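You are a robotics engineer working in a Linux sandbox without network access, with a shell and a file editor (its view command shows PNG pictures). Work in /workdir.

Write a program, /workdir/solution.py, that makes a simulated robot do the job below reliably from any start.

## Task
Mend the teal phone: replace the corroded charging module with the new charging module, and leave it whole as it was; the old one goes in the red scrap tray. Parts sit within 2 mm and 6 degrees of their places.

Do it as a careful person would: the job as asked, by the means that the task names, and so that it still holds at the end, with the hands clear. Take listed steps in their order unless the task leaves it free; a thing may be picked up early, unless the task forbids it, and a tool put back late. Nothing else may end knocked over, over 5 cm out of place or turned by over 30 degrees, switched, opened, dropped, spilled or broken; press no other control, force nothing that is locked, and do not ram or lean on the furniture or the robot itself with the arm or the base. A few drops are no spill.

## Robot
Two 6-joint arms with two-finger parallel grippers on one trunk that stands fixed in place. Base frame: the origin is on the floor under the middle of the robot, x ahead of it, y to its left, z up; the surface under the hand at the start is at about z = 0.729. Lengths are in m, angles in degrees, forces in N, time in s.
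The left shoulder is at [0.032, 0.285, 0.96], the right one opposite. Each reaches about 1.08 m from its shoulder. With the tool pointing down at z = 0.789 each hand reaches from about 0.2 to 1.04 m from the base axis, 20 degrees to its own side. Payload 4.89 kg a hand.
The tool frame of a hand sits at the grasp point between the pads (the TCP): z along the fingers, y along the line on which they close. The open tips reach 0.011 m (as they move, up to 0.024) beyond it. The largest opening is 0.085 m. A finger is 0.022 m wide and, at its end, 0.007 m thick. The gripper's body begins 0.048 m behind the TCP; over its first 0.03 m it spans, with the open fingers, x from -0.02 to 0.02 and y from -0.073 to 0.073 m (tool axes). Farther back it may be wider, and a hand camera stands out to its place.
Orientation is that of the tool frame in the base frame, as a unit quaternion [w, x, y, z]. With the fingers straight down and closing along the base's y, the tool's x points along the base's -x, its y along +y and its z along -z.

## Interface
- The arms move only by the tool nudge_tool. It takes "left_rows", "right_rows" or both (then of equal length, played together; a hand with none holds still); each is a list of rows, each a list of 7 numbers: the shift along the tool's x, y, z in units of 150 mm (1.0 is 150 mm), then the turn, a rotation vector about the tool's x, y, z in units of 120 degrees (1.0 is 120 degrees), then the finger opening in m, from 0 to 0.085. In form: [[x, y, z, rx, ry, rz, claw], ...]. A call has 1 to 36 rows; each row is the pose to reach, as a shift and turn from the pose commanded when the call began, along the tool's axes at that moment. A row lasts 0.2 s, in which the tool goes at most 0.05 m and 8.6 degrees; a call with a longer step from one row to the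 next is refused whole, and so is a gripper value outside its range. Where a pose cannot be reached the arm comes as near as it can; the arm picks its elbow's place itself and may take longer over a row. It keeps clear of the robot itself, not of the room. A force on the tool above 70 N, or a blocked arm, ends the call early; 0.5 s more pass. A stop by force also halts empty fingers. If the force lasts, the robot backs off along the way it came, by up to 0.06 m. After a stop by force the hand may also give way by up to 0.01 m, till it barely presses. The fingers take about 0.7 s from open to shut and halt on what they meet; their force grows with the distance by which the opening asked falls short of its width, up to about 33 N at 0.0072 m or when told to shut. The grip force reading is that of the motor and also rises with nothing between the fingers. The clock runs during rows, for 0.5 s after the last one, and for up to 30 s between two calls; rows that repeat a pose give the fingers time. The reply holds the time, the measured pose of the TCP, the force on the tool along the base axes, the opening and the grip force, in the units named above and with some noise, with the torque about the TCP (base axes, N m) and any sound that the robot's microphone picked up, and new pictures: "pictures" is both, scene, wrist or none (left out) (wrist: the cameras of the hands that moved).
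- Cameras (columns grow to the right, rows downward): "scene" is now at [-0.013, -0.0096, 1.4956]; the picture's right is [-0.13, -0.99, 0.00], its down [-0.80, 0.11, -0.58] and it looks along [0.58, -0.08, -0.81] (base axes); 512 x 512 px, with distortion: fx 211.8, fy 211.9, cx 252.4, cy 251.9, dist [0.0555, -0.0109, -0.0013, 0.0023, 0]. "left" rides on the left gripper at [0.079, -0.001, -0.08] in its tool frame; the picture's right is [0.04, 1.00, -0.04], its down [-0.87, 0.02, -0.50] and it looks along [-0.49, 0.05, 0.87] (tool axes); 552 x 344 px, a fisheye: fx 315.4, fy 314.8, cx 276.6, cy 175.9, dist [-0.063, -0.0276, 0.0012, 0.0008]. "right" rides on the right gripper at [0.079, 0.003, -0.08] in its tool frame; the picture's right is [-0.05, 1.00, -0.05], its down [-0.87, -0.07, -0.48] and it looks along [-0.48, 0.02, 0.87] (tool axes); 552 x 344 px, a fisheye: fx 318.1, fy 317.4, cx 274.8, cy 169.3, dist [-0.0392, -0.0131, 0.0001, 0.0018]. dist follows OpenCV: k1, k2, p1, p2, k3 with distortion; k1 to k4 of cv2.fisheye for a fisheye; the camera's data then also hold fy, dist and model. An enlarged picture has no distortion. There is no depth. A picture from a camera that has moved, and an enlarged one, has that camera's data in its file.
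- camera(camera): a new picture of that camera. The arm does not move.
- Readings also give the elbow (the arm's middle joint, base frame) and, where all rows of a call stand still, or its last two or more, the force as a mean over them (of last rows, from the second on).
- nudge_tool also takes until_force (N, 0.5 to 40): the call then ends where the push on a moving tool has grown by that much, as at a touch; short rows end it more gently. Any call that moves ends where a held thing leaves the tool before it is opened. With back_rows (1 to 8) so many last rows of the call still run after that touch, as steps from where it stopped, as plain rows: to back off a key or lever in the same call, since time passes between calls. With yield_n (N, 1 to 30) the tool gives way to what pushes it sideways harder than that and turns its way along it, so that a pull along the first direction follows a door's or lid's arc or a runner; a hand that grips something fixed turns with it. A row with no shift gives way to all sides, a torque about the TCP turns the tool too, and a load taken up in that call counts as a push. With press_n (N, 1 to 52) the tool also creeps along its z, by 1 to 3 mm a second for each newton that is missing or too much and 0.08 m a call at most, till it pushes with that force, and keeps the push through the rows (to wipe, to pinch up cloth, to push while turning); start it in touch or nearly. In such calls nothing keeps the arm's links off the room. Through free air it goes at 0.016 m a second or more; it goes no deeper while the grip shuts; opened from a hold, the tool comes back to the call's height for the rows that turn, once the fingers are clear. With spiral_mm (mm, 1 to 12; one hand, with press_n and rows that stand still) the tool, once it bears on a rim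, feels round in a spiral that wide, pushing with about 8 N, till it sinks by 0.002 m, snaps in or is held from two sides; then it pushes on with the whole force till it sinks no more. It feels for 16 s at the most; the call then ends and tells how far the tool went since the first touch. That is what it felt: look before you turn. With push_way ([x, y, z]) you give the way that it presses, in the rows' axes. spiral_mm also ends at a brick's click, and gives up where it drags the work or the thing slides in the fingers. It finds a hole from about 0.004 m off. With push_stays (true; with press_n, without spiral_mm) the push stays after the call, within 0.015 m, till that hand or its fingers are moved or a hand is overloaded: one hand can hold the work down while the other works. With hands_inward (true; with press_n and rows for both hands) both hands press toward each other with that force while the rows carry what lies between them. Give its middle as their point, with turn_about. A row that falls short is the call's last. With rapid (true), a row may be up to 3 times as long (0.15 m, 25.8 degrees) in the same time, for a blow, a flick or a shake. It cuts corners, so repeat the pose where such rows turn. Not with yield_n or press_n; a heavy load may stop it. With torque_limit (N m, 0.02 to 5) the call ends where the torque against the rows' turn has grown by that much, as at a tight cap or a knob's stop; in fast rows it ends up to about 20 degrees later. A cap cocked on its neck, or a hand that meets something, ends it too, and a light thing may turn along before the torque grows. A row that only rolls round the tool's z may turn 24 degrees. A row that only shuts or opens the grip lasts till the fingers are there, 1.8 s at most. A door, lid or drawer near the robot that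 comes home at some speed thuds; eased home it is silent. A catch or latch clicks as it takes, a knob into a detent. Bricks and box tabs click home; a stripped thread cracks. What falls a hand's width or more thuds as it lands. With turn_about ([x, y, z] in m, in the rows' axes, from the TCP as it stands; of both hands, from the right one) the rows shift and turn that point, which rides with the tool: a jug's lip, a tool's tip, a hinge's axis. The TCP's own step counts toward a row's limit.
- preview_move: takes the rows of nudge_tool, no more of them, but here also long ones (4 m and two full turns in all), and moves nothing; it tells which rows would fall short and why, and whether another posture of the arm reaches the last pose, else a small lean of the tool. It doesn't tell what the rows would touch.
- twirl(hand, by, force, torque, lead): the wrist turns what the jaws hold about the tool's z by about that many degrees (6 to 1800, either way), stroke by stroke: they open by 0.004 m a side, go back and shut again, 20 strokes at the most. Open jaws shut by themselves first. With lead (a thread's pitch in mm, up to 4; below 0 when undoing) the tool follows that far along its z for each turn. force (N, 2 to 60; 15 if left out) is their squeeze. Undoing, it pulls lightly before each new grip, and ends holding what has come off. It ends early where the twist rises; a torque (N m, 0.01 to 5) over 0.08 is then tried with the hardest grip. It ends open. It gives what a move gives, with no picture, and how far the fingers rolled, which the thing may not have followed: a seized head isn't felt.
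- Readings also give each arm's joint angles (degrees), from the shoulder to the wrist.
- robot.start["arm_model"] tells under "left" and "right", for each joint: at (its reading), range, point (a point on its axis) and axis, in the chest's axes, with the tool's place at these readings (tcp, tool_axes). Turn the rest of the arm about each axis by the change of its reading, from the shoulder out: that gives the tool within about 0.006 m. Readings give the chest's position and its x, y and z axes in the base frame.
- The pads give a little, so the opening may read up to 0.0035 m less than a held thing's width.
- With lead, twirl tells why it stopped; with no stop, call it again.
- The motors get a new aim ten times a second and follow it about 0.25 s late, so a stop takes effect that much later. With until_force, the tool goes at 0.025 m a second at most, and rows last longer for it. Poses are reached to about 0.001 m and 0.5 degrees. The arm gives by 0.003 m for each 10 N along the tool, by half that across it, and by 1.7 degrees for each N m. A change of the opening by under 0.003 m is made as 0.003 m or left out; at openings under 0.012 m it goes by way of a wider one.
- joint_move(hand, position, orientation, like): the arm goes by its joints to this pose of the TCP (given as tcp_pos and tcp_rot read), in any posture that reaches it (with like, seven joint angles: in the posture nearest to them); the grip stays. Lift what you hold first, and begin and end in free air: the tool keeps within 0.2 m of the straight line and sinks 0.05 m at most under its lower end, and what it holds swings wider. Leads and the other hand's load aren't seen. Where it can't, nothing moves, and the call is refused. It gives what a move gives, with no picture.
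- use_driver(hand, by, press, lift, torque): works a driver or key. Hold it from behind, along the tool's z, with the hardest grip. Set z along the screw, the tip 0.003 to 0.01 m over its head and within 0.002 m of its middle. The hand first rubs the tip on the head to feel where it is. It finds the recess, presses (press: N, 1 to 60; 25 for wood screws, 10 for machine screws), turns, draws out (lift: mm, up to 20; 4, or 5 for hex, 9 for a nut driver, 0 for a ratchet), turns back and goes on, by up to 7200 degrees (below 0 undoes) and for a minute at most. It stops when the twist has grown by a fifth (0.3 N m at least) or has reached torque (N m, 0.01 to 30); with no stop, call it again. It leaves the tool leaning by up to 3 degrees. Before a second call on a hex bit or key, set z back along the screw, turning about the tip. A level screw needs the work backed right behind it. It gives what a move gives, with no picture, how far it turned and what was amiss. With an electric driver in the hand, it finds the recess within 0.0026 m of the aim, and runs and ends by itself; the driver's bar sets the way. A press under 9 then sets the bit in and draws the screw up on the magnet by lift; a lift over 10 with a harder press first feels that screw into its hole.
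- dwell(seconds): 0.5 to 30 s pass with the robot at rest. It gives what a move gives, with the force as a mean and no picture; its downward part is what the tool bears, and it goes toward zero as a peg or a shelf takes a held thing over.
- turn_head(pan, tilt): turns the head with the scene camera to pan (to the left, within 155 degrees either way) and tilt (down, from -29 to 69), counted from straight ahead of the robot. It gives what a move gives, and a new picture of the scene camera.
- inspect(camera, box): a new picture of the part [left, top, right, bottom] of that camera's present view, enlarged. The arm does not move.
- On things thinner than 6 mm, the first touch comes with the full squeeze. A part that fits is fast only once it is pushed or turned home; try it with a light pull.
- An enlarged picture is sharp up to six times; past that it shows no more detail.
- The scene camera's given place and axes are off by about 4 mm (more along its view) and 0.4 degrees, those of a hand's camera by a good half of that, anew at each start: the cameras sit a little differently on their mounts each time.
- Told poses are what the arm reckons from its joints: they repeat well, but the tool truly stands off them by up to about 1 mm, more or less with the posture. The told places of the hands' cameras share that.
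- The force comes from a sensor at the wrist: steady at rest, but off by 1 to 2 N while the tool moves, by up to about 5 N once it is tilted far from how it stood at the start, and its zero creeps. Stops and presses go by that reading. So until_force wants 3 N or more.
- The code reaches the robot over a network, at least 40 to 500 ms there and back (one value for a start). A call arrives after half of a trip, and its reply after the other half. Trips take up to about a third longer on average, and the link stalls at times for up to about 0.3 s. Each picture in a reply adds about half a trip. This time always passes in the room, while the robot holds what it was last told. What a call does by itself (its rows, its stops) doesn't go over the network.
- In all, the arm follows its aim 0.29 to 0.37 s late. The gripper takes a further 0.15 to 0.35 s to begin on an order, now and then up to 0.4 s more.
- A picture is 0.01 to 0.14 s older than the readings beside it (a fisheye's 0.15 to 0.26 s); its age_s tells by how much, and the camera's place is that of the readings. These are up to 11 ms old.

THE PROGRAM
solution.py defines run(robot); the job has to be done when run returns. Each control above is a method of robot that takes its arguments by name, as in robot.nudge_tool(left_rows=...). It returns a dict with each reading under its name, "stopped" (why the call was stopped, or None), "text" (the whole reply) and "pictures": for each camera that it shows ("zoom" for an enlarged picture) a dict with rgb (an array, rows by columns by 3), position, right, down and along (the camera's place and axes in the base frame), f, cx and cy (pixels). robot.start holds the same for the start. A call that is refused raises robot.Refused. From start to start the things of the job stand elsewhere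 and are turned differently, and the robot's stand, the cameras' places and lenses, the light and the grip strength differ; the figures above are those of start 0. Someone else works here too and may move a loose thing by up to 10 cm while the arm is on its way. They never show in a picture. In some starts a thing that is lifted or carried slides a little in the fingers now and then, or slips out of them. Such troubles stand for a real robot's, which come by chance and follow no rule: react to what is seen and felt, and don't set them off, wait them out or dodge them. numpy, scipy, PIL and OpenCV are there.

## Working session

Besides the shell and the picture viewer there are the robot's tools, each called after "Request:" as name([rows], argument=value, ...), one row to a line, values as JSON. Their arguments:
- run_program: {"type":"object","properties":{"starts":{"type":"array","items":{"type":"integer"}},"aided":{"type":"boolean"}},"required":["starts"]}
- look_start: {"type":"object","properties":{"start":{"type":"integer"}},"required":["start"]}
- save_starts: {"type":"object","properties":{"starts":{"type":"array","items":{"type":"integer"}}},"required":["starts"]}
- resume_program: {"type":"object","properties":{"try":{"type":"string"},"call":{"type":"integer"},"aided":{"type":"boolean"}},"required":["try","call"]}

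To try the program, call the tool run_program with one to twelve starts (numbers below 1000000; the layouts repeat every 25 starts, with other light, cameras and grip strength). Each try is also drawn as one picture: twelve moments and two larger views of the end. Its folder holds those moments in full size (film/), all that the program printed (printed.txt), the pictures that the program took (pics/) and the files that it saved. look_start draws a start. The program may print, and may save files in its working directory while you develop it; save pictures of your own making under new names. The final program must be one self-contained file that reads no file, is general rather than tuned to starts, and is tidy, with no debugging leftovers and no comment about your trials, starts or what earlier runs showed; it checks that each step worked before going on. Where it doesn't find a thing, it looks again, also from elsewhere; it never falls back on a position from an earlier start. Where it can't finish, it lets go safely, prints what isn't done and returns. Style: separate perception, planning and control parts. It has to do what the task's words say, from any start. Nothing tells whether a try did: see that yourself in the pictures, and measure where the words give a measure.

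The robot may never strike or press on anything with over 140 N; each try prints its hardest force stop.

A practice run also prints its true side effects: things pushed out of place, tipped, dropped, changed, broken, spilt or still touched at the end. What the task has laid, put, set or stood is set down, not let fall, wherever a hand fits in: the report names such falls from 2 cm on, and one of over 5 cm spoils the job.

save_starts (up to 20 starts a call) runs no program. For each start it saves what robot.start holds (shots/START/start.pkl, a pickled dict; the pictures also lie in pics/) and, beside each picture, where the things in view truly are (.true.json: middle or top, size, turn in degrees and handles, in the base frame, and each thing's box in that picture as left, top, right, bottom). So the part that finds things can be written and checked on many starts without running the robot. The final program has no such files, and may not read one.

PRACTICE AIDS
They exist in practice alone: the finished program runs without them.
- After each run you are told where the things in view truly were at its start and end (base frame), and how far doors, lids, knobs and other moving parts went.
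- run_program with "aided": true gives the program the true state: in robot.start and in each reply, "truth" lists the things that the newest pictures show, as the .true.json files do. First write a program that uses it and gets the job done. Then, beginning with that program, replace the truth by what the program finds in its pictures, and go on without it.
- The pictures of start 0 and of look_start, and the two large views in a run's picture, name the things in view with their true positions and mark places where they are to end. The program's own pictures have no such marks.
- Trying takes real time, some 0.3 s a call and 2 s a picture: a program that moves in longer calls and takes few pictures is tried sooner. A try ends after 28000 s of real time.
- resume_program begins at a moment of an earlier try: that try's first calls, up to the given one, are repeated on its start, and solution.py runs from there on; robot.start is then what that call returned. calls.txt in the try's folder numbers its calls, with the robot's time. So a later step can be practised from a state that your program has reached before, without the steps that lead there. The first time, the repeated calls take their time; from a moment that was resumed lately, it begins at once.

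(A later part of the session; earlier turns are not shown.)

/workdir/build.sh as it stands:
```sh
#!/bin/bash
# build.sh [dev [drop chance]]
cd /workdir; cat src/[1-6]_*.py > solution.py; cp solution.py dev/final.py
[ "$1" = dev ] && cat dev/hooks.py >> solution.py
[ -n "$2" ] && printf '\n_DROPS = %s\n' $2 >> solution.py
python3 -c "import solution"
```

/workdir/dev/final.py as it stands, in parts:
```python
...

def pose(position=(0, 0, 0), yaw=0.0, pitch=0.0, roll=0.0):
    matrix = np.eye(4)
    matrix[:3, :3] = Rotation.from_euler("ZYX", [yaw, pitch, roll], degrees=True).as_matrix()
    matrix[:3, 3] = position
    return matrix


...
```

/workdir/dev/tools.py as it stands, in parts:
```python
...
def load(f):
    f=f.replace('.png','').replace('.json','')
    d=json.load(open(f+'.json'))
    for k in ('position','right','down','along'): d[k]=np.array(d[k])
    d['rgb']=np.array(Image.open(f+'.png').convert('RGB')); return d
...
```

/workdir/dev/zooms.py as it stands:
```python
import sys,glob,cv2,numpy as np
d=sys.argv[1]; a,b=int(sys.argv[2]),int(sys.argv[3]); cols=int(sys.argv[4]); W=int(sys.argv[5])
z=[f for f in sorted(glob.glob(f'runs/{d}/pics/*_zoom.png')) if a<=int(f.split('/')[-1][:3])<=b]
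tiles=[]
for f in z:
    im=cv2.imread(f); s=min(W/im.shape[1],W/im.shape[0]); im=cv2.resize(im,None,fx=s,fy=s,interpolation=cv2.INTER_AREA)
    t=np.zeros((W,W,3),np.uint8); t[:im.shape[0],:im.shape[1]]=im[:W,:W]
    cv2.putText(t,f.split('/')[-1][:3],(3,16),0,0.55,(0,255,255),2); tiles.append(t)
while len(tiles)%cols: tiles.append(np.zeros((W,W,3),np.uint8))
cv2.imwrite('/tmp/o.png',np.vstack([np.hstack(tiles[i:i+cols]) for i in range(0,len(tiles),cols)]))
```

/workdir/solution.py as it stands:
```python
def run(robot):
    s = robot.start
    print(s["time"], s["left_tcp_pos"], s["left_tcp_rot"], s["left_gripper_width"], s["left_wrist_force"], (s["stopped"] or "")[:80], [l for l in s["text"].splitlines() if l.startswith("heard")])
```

Request:
resume_program(try="075_start513", call=176)

```text
start 513: the program ran to its end; ended at 385 s after 0 calls; force stops 1, the hardest at 70 N; side effects: cp module is still touched; picture: runs/081_start513/film.png
truly, at the start (base frame, m): phone body middle [0.868, 0.13, 0.754], turned -94.0 degrees; charging module middle [0.846, -0.008, 0.743], turned -85.0 degrees; teal back cover middle [0.868, 0.13, 0.757], turned -94.0 degrees; scrap top [0.926, -0.091, 0.737], turned -103.0 degrees; phone holder middle [0.868, 0.13, 0.742], turned -94.0 degrees; port repair parts board middle [0.9, 0.125, 0.733], turned -85.0 degrees
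truly, at the end (base frame, m): phone body middle [0.867, 0.13, 0.754], turned -94.0 degrees; charging module middle [0.848, 0.008, 0.743], turned -86.0 degrees; link strip middle [0.585, 0.26, 0.728], turned -94.0 degrees; speaker box middle [0.677, 0.257, 0.729], turned -94.0 degrees; flat battery middle [0.694, 0.011, 0.728], turned -94.0 degrees; teal back cover middle [0.645, 0.137, 0.731], turned -94.0 degrees; corroded charging module middle [0.932, -0.095, 0.739], turned -57.0 degrees; scrap top [0.926, -0.091, 0.737], turned -103.0 degrees; phone holder middle [0.867, 0.13, 0.742], turned -94.0 degrees; port repair parts board middle [0.9, 0.125, 0.733], turned -85.0 degrees; red scrap tray middle [0.926, -0.091, 0.742], turned -103.0 degrees; port repair leaflet middle [1.168, 0.148, 0.858], turned -85.0 degrees
384.4 [0.8421, 0.0163, 0.7644] [0.128, 0.723, -0.663, 0.145] 0.0192 [0.9, -1.1, 1.2]  []
```

```bash
cd /workdir && ./build.sh && md5sum solution.py old/final_074.py
```

```text
95fea088c5f23a80a454fab95443df71  solution.py
95fea088c5f23a80a454fab95443df71  old/final_074.py
```

Request:
run_program(starts=[512,1013,2022,3016,4011,5005,6019,7015,80002,90007,123417,654324])

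```text
start 512: the program ran to its end; ended at 590 s after 330 calls; force stops 0; side effects: none; picture: runs/082_start512/film.png
truly, at the start (base frame, m): phone body middle [0.63, 0.115, 0.756], turned -79.0 degrees; charging module middle [0.578, -0.009, 0.742], turned -90.0 degrees; teal back cover middle [0.63, 0.115, 0.759], turned -79.0 degrees; scrap top [0.662, -0.089, 0.736], turned -91.0 degrees; phone holder middle [0.63, 0.115, 0.742], turned -79.0 degrees; port repair parts board middle [0.635, 0.124, 0.732], turned -86.0 degrees; red scrap tray middle [0.662, -0.089, 0.742], turned -91.0 degrees; port repair leaflet middle [0.9, 0.142, 0.857], turned -87.0 degrees
truly, at the end (base frame, m): phone body middle [0.631, 0.115, 0.756], turned -79.0 degrees; charging module middle [0.584, 0.107, 0.756], turned -79.0 degrees; teal back cover middle [0.631, 0.115, 0.759], turned -79.0 degrees; corroded charging module middle [0.66, -0.094, 0.739], turned -180.0 degrees; scrap top [0.663, -0.089, 0.736], turned -91.0 degrees
Trying again: stopped in row 7 (left hand): the held thing left the tool; the commanded pose is now the measured one
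Trying again: the fingers do not get down beside the corroded module
The phone is mended and the corroded module lies in the scrap tray.

start 1013: the program ran to its end; ended at 563 s after 308 calls; force stops 0; side effects: none; picture: runs/082_start1013/film.png
truly, at the start (base frame, m): phone body middle [0.868, 0.13, 0.754], turned -94.0 degrees; charging module middle [0.846, -0.008, 0.743], turned -85.0 degrees; teal back cover middle [0.868, 0.13, 0.757], turned -94.0 degrees; scrap top [0.926, -0.091, 0.737], turned -103.0 degrees; red scrap tray middle [0.926, -0.091, 0.742], turned -103.0 degrees
truly, at the end (base frame, m): phone body middle [0.868, 0.13, 0.754], turned -94.0 degrees; charging module middle [0.824, 0.133, 0.755], turned -94.0 degrees; teal back cover middle [0.868, 0.13, 0.757], turned -94.0 degrees; corroded charging module middle [0.931, -0.092, 0.739], turned -60.0 degrees; scrap top [0.926, -0.091, 0.737], turned -103.0 degrees
The phone is mended and the corroded module lies in the scrap tray.

start 2022: the program ran to its end; ended at 756 s after 346 calls; force stops 0; side effects: none; picture: runs/082_start2022/film.png
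truly, at the start (base frame, m): phone body middle [0.648, 0.077, 0.768], turned -82.0 degrees; charging module middle [0.602, -0.03, 0.756], turned 86.0 degrees; teal back cover middle [0.648, 0.077, 0.772], turned -82.0 degrees; scrap top [0.712, -0.14, 0.75], turned -55.0 degrees; red scrap tray middle [0.712, -0.14, 0.756], turned -55.0 degrees; port repair parts board middle [0.658, 0.107, 0.746], turned -84.0 degrees; phone holder middle [0.648, 0.077, 0.755], turned -82.0 degrees
truly, at the end (base frame, m): phone body middle [0.649, 0.077, 0.768], turned -82.0 degrees; charging module middle [0.603, 0.071, 0.769], turned -81.0 degrees; teal back cover middle [0.649, 0.077, 0.772], turned -82.0 degrees; corroded charging module middle [0.715, -0.143, 0.752], turned -145.0 degrees; scrap top [0.712, -0.14, 0.75], turned -55.0 degrees
Trying again: stopped in row 25 (right hand): the held thing left the tool; the commanded pose is now the measured one
Trying again: the fingers did not close on the new module
The phone is mended and the corroded module lies in the scrap tray.

start 3016: the program ran to its end; ended at 676 s after 317 calls; force stops 0; side effects: none; picture: runs/082_start3016/film.png
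truly, at the start (base frame, m): phone body middle [0.722, 0.098, 0.765], turned -79.0 degrees; charging module middle [0.685, -0.005, 0.751], turned -85.0 degrees; teal back cover middle [0.722, 0.098, 0.769], turned -79.0 degrees; scrap top [0.776, -0.085, 0.745], turned 72.0 degrees; red scrap tray middle [0.776, -0.085, 0.751], turned 72.0 degrees; port repair parts board middle [0.738, 0.127, 0.741], turned -85.0 degrees; phone holder middle [0.722, 0.098, 0.751], turned -79.0 degrees
truly, at the end (base frame, m): phone body middle [0.722, 0.098, 0.765], turned -79.0 degrees; charging module middle [0.674, 0.088, 0.766], turned -79.0 degrees; teal back cover middle [0.722, 0.098, 0.769], turned -79.0 degrees; corroded charging module middle [0.773, -0.093, 0.747], turned 160.0 degrees; scrap top [0.776, -0.085, 0.745], turned 72.0 degrees
The phone is mended and the corroded module lies in the scrap tray.

start 4011: the program ran to its end; ended at 554 s after 306 calls; force stops 0; side effects: none; picture: runs/082_start4011/film.png
truly, at the start (base frame, m): phone body middle [0.789, 0.096, 0.759], turned -104.0 degrees; charging module middle [0.758, -0.031, 0.746], turned -92.0 degrees; teal back cover middle [0.789, 0.096, 0.762], turned -104.0 degrees; scrap top [0.853, -0.117, 0.741], turned 21.0 degrees; phone holder middle [0.789, 0.096, 0.746], turned -104.0 degrees; port repair parts board middle [0.822, 0.098, 0.737], turned -89.0 degrees; red scrap tray middle [0.853, -0.117, 0.747], turned 21.0 degrees
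truly, at the end (base frame, m): phone body middle [0.789, 0.096, 0.759], turned -104.0 degrees; charging module middle [0.746, 0.107, 0.759], turned -104.0 degrees; teal back cover middle [0.789, 0.096, 0.762], turned -104.0 degrees; corroded charging module middle [0.859, -0.114, 0.743], turned -62.0 degrees; scrap top [0.854, -0.117, 0.741], turned 21.0 degrees
The phone is mended and the corroded module lies in the scrap tray.

start 5005: the program ran to its end; ended at 592 s after 322 calls; force stops 0; side effects: none; picture: runs/082_start5005/film.png
truly, at the start (base frame, m): phone body middle [0.729, -0.086, 0.751], turned -75.0 degrees; charging module middle [0.664, -0.223, 0.738], turned 105.0 degrees; teal back cover middle [0.729, -0.086, 0.754], turned -75.0 degrees; scrap top [0.751, -0.34, 0.732], turned -171.0 degrees; red scrap tray middle [0.751, -0.34, 0.738], turned -171.0 degrees; phone holder middle [0.729, -0.086, 0.738], turned -75.0 degrees; port repair parts board middle [0.738, -0.101, 0.728], turned -94.0 degrees
truly, at the end (base frame, m): phone body middle [0.729, -0.086, 0.751], turned -75.0 degrees; charging module middle [0.685, -0.098, 0.752], turned -75.0 degrees; teal back cover middle [0.729, -0.086, 0.754], turned -75.0 degrees; corroded charging module middle [0.746, -0.333, 0.734], turned 90.0 degrees; scrap top [0.751, -0.34, 0.732], turned -171.0 degrees
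The phone is mended and the corroded module lies in the scrap tray.

start 6019: the program ran to its end; ended at 623 s after 321 calls; force stops 0; side effects: none; picture: runs/082_start6019/film.png
truly, at the start (base frame, m): phone body middle [0.697, 0.084, 0.765], turned -92.0 degrees; charging module middle [0.63, -0.058, 0.753], turned 63.0 degrees; teal back cover middle [0.697, 0.084, 0.769], turned -92.0 degrees; scrap top [0.704, -0.183, 0.747], turned 87.0 degrees; red scrap tray middle [0.704, -0.183, 0.753], turned 87.0 degrees; phone holder middle [0.697, 0.084, 0.753], turned -92.0 degrees; port repair parts board middle [0.702, 0.065, 0.743], turned -92.0 degrees; port repair leaflet middle [0.972, 0.045, 0.869], turned -89.0 degrees
truly, at the end (base frame, m): phone body middle [0.697, 0.084, 0.765], turned -92.0 degrees; charging module middle [0.653, 0.086, 0.766], turned -92.0 degrees; teal back cover middle [0.697, 0.084, 0.769], turned -92.0 degrees; corroded charging module middle [0.699, -0.187, 0.749], turned -180.0 degrees; scrap top [0.704, -0.183, 0.747], turned 87.0 degrees
The phone is mended and the corroded module lies in the scrap tray.

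start 7015: the program ran to its end; ended at 556 s after 306 calls; force stops 0; side effects: none; picture: runs/082_start7015/film.png
truly, at the start (base frame, m): phone body middle [0.785, 0.095, 0.763], turned -92.0 degrees; charging module middle [0.755, -0.059, 0.75], turned -101.0 degrees; teal back cover middle [0.785, 0.095, 0.766], turned -92.0 degrees; scrap top [0.813, -0.172, 0.745], turned 64.0 degrees; red scrap tray middle [0.813, -0.172, 0.751], turned 64.0 degrees; phone holder middle [0.785, 0.095, 0.75], turned -92.0 degrees; port repair parts board middle [0.809, 0.078, 0.741], turned -88.0 degrees
truly, at the end (base frame, m): phone body middle [0.786, 0.095, 0.763], turned -92.0 degrees; charging module middle [0.742, 0.096, 0.763], turned -92.0 degrees; teal back cover middle [0.786, 0.095, 0.766], turned -92.0 degrees; corroded charging module middle [0.814, -0.176, 0.747], turned -66.0 degrees; scrap top [0.814, -0.172, 0.745], turned 64.0 degrees
The phone is mended and the corroded module lies in the scrap tray.

start 80002: the program ran to its end; ended at 685 s after 322 calls; force stops 0; side effects: none; picture: runs/082_start80002/film.png
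truly, at the start (base frame, m): phone body middle [0.656, 0.053, 0.755], turned -78.0 degrees; charging module middle [0.6, -0.086, 0.741], turned -86.0 degrees; teal back cover middle [0.656, 0.053, 0.758], turned -78.0 degrees; scrap top [0.7, -0.172, 0.735], turned 151.0 degrees; red scrap tray middle [0.7, -0.172, 0.741], turned 151.0 degrees; phone holder middle [0.656, 0.053, 0.741], turned -78.0 degrees; port repair parts board middle [0.652, 0.052, 0.731], turned -86.0 degrees
truly, at the end (base frame, m): phone body middle [0.656, 0.053, 0.755], turned -78.0 degrees; charging module middle [0.609, 0.043, 0.755], turned -78.0 degrees; teal back cover middle [0.656, 0.053, 0.758], turned -78.0 degrees; corroded charging module middle [0.705, -0.178, 0.737], turned -120.0 degrees; scrap top [0.7, -0.172, 0.735], turned 151.0 degrees
Trying again: stopped in row 8 (right hand): the held thing left the tool; the commanded pose is now the measured one
The phone is mended and the corroded module lies in the scrap tray.

start 90007: the program ran to its end; ended at 544 s after 304 calls; force stops 0; side effects: none; picture: runs/082_start90007/film.png
truly, at the start (base frame, m): phone body middle [0.644, -0.036, 0.755], turned -102.0 degrees; charging module middle [0.589, -0.144, 0.741], turned -93.0 degrees; teal back cover middle [0.644, -0.036, 0.758], turned -102.0 degrees; scrap top [0.641, -0.247, 0.735], turned 4.0 degrees; red scrap tray middle [0.641, -0.247, 0.741], turned 4.0 degrees; phone holder middle [0.644, -0.036, 0.742], turned -102.0 degrees; port repair parts board middle [0.658, -0.02, 0.732], turned -93.0 degrees; port repair leaflet middle [0.93, -0.088, 0.857], turned -92.0 degrees
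truly, at the end (base frame, m): phone body middle [0.644, -0.036, 0.755], turned -102.0 degrees; charging module middle [0.597, -0.027, 0.756], turned -102.0 degrees; teal back cover middle [0.644, -0.036, 0.758], turned -102.0 degrees; corroded charging module middle [0.636, -0.24, 0.737], turned 90.0 degrees; scrap top [0.642, -0.247, 0.735], turned 4.0 degrees
The phone is mended and the corroded module lies in the scrap tray.

start 123417: the program ran to its end; ended at 774 s after 420 calls; force stops 0; side effects: none; picture: runs/082_start123417/film.png
truly, at the start (base frame, m): phone body middle [0.615, 0.079, 0.754], turned -78.0 degrees; charging module middle [0.584, -0.052, 0.742], turned -93.0 degrees; teal back cover middle [0.615, 0.079, 0.757], turned -78.0 degrees; scrap top [0.652, -0.166, 0.737], turned -170.0 degrees; red scrap tray middle [0.652, -0.166, 0.744], turned -170.0 degrees; phone holder middle [0.615, 0.079, 0.742], turned -78.0 degrees; port repair parts board middle [0.642, 0.077, 0.733], turned -88.0 degrees
truly, at the end (base frame, m): phone body middle [0.616, 0.079, 0.754], turned -78.0 degrees; charging module middle [0.574, 0.071, 0.755], turned -79.0 degrees; teal back cover middle [0.616, 0.079, 0.757], turned -78.0 degrees; corroded charging module middle [0.649, -0.162, 0.739], turned 89.0 degrees; scrap top [0.652, -0.166, 0.737], turned -170.0 degrees
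Trying again: stopped in row 4 (left hand): the held thing left the tool; the commanded pose is now the measured one
Trying again: the fingers did not close on the corroded module
Trying again: the fingers did not close on the corroded module
Trying again: stopped in row 7 (left hand): the held thing left the tool; the commanded pose is now the measured one
Trying again: the fingers did not close on the corroded module
Trying again: the part has left the fingers
Trying again: stopped in row 6 (left hand): the held thing left the tool; the commanded pose is now the measured one
The phone is mended and the corroded module lies in the scrap tray.

start 654324: the program ran to its end; ended at 540 s after 303 calls; force stops 0; side effects: none; picture: runs/082_start654324/film.png
truly, at the start (base frame, m): phone body middle [0.7, 0.11, 0.764], turned -101.0 degrees; charging module middle [0.653, -0.006, 0.751], turned -88.0 degrees; teal back cover middle [0.7, 0.11, 0.767], turned -101.0 degrees; scrap top [0.737, -0.112, 0.745], turned 4.0 degrees; red scrap tray middle [0.737, -0.112, 0.75], turned 4.0 degrees; port repair parts board middle [0.703, 0.136, 0.741], turned -84.0 degrees; phone holder middle [0.7, 0.11, 0.751], turned -101.0 degrees; port repair leaflet middle [0.968, 0.164, 0.866], turned -84.0 degrees
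truly, at the end (base frame, m): phone body middle [0.7, 0.11, 0.764], turned -101.0 degrees; charging module middle [0.654, 0.119, 0.765], turned -101.0 degrees; teal back cover middle [0.7, 0.11, 0.767], turned -101.0 degrees; corroded charging module middle [0.732, -0.11, 0.747], turned 90.0 degrees; scrap top [0.737, -0.112, 0.745], turned 4.0 degrees
The phone is mended and the corroded module lies in the scrap tray.
```

```bash
cd /workdir; cat > dev/ends2.py <<'E'
import sys,glob,json,cv2,numpy as np
tiles=[];W,H=230,200
for d in sys.argv[2:]:
    z=sorted(glob.glob(d+'/pics/*_zoom.png')); P=np.array([json.load(open(f[:-3]+'json'))['position'] for f in z])
    n=(np.linalg.norm(P[:,None]-P[None],axis=2)<0.006).sum(1)*(P[:,2]<1.2)
    k=np.flatnonzero(n>=8)[-1]
    for i in (k,-3,-1):
        im=cv2.imread(z[i]); s=min(W/im.shape[1],H/im.shape[0]); im=cv2.resize(im,None,fx=s,fy=s,interpolation=cv2.INTER_AREA)
        t=np.zeros((H,H+4,3),np.uint8); t[:im.shape[0],:min(im.shape[1],H)]=im[:H,:H]
        cv2.putText(t,d.split('start')[1],(3,16),0,0.55,(0,255,255),2); tiles.append(t)
while len(tiles)%9: tiles.append(np.zeros_like(tiles[0]))
cv2.imwrite(sys.argv[1],np.vstack([np.hstack(tiles[i:i+9]) for i in range(0,len(tiles),9)]))
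E
python3 dev/ends2.py /tmp/e.png runs/074_start502 runs/074_start510 runs/075_start* runs/082_start*; python3 dev/zooms.py 082_start123417 120 340 8 220
```

```text
(no output)
```

View /tmp/e.png

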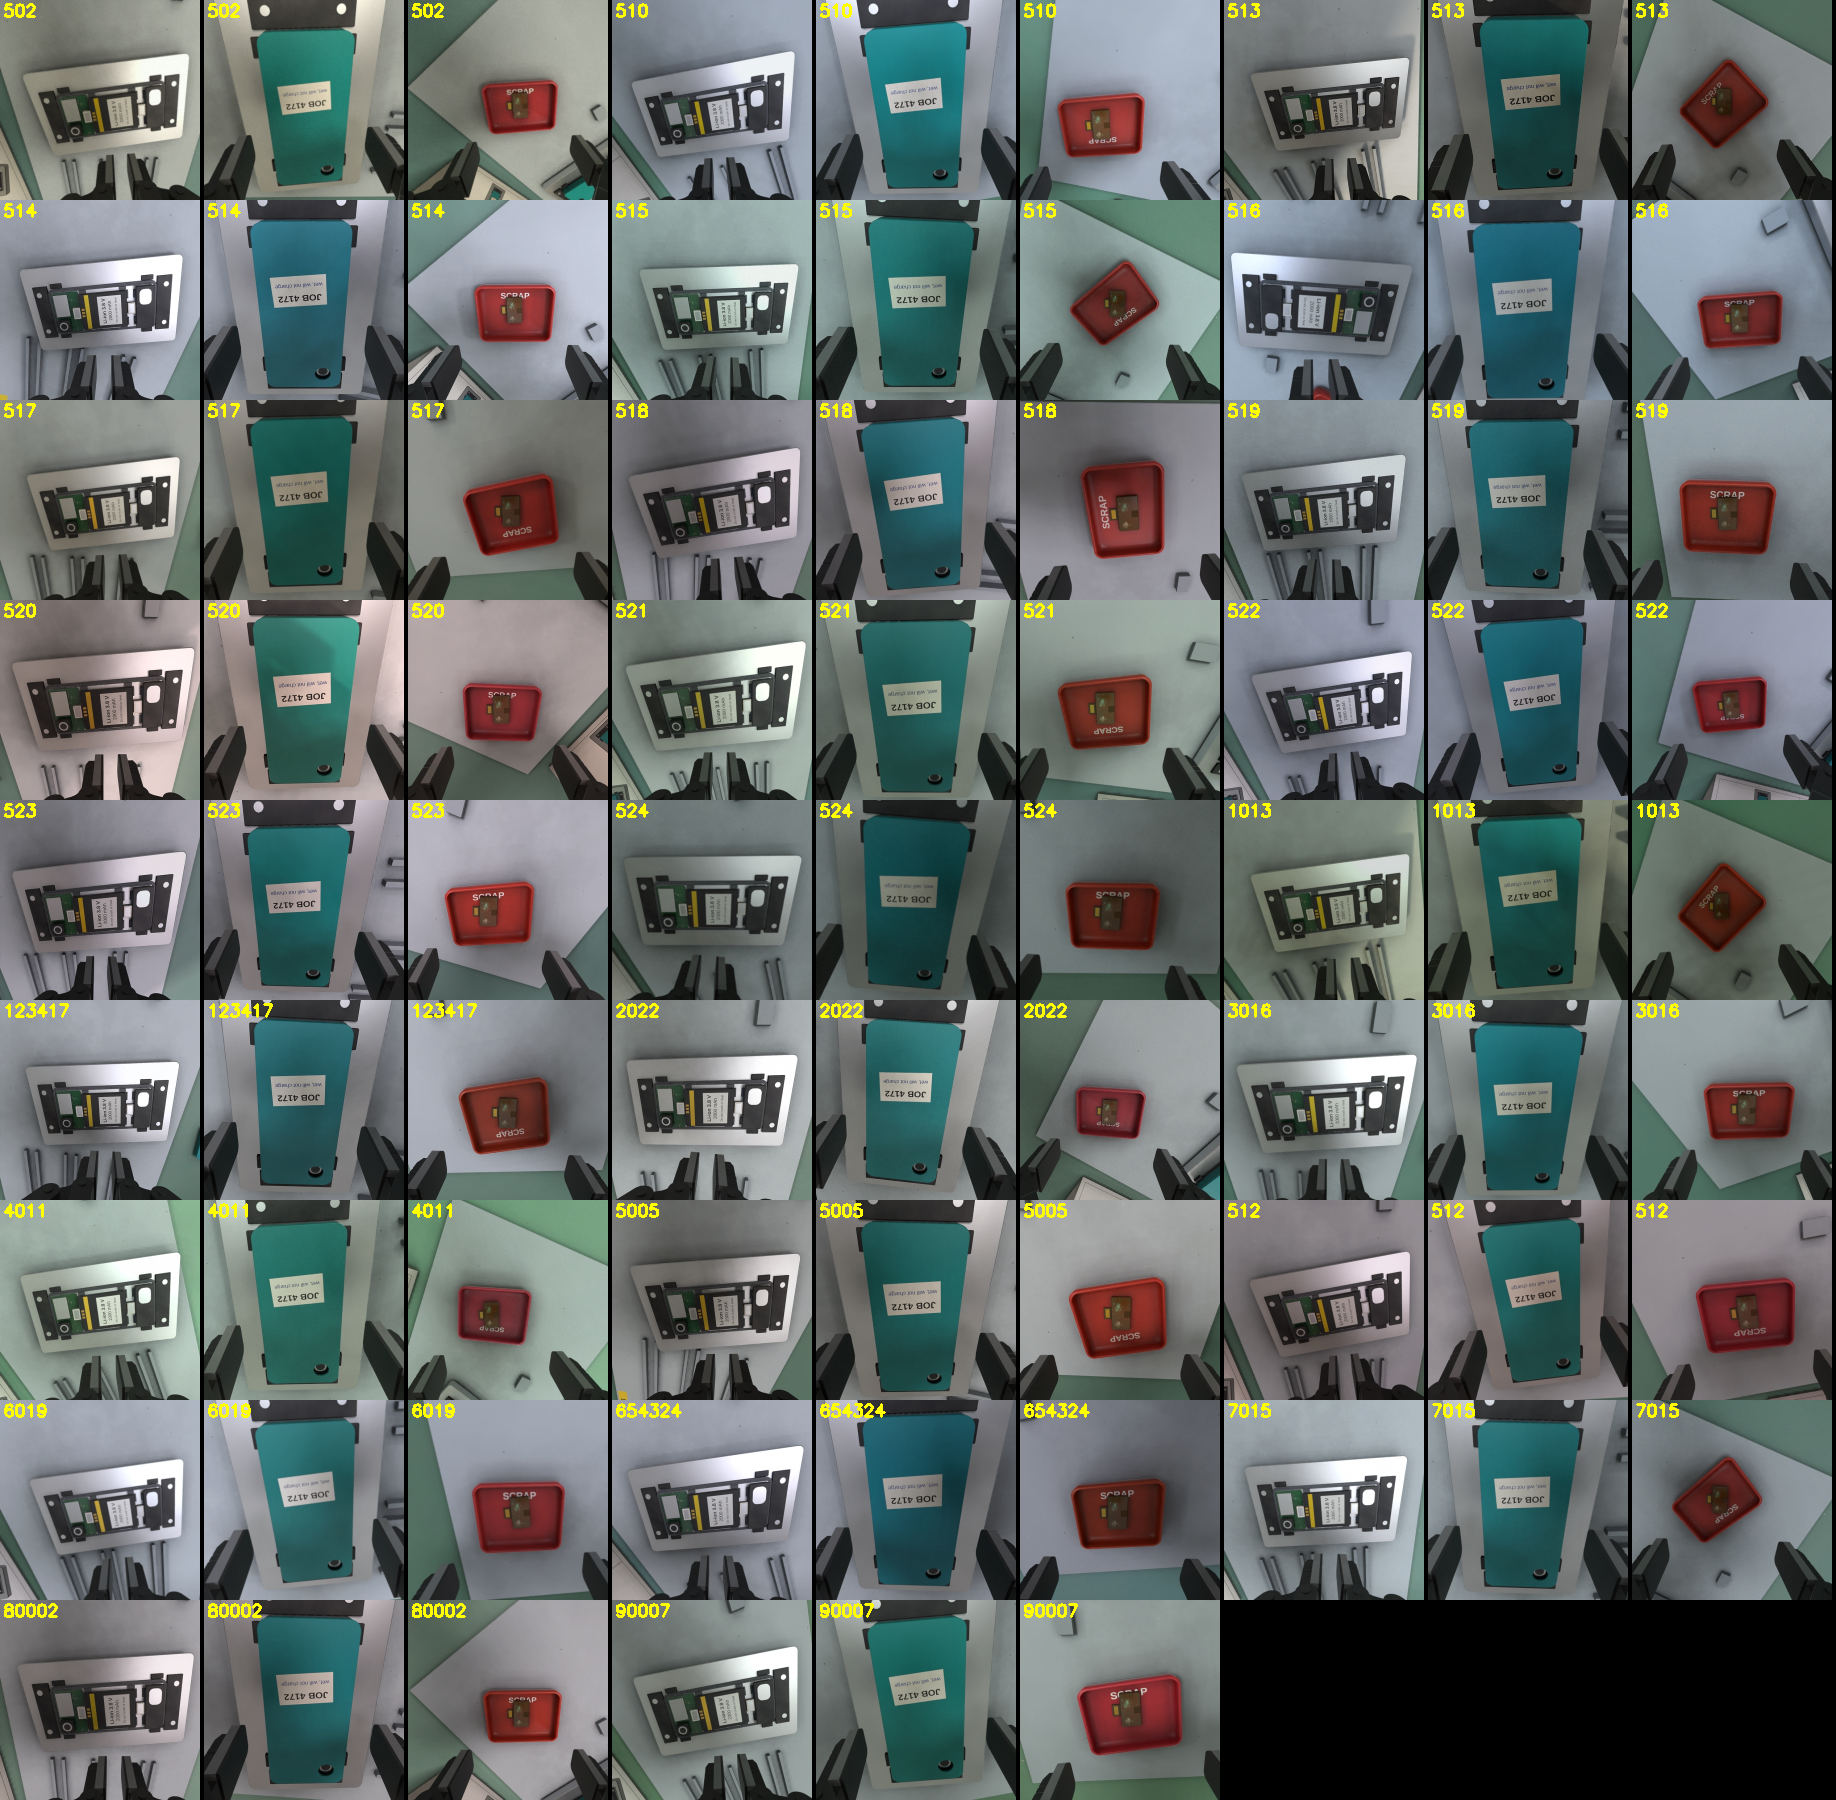

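View /tmp/o.png

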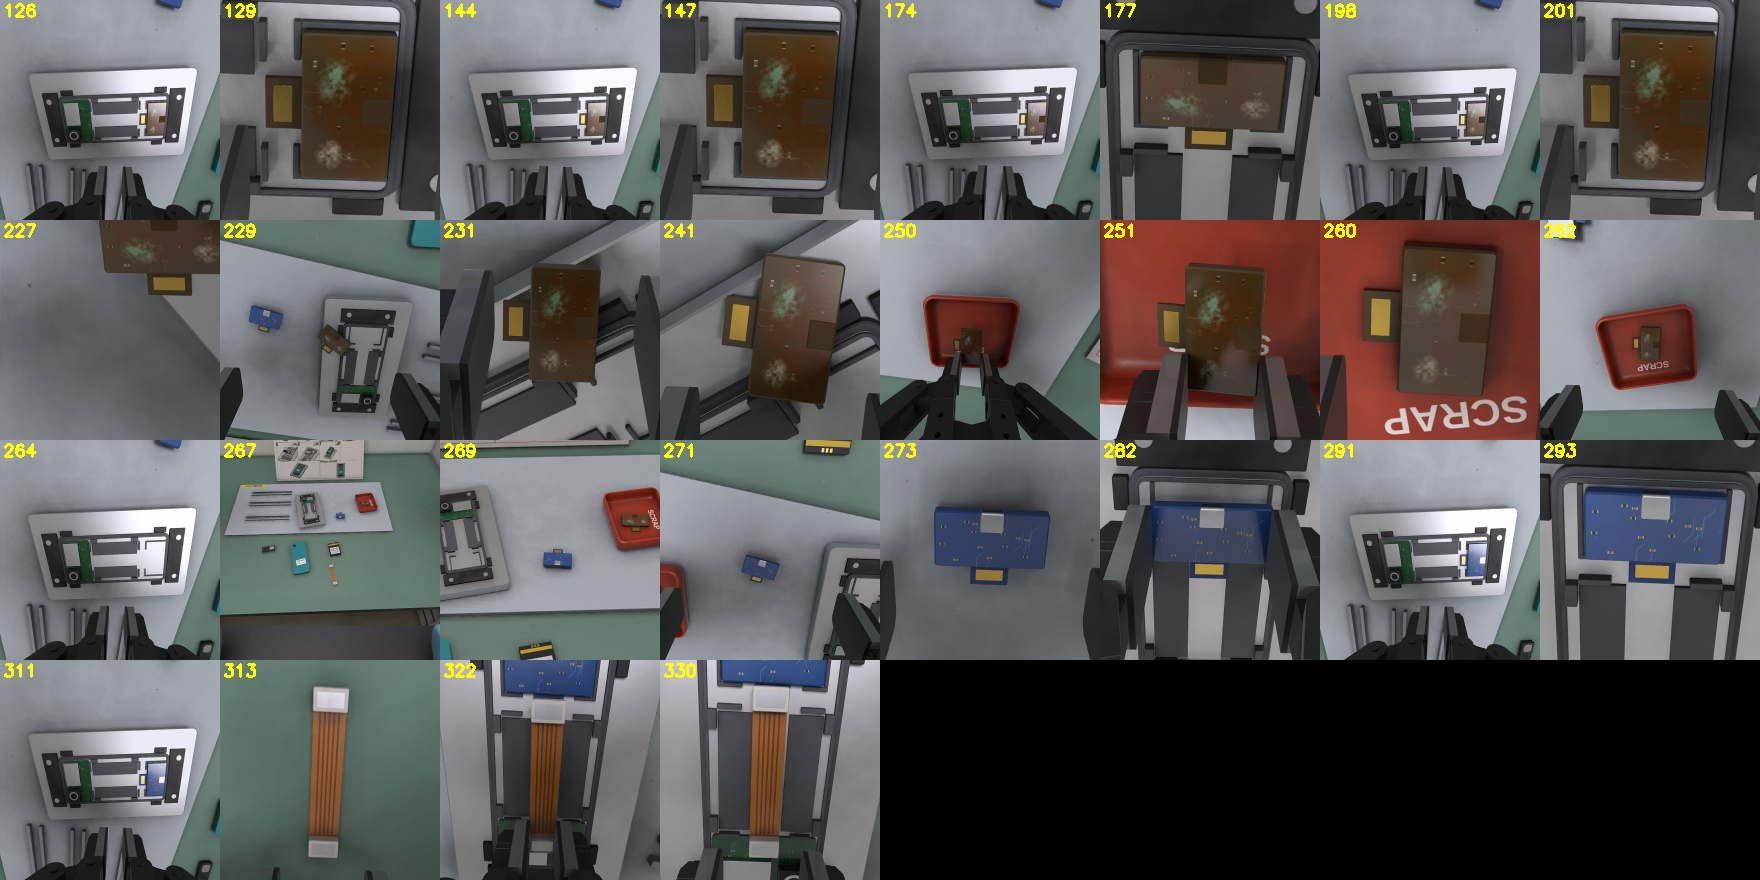

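```bash
cd /workdir && md5sum solution.py runs/082_start512/solution.py && wc -l solution.py && grep -n -E "open\(|pickle|imwrite|truth|_log|print\(" solution.py
```

```text
95fea088c5f23a80a454fab95443df71  solution.py
95fea088c5f23a80a454fab95443df71  runs/082_start512/solution.py
1810 solution.py
1788:                print(f"Trying again: {setback}")
1803:                print(f"Stopped: {setback}. Not done: {'; '.join(name for name, *_ in remaining)}.")
1807:        print("The phone is mended and the corroded module lies in the scrap tray.")
```

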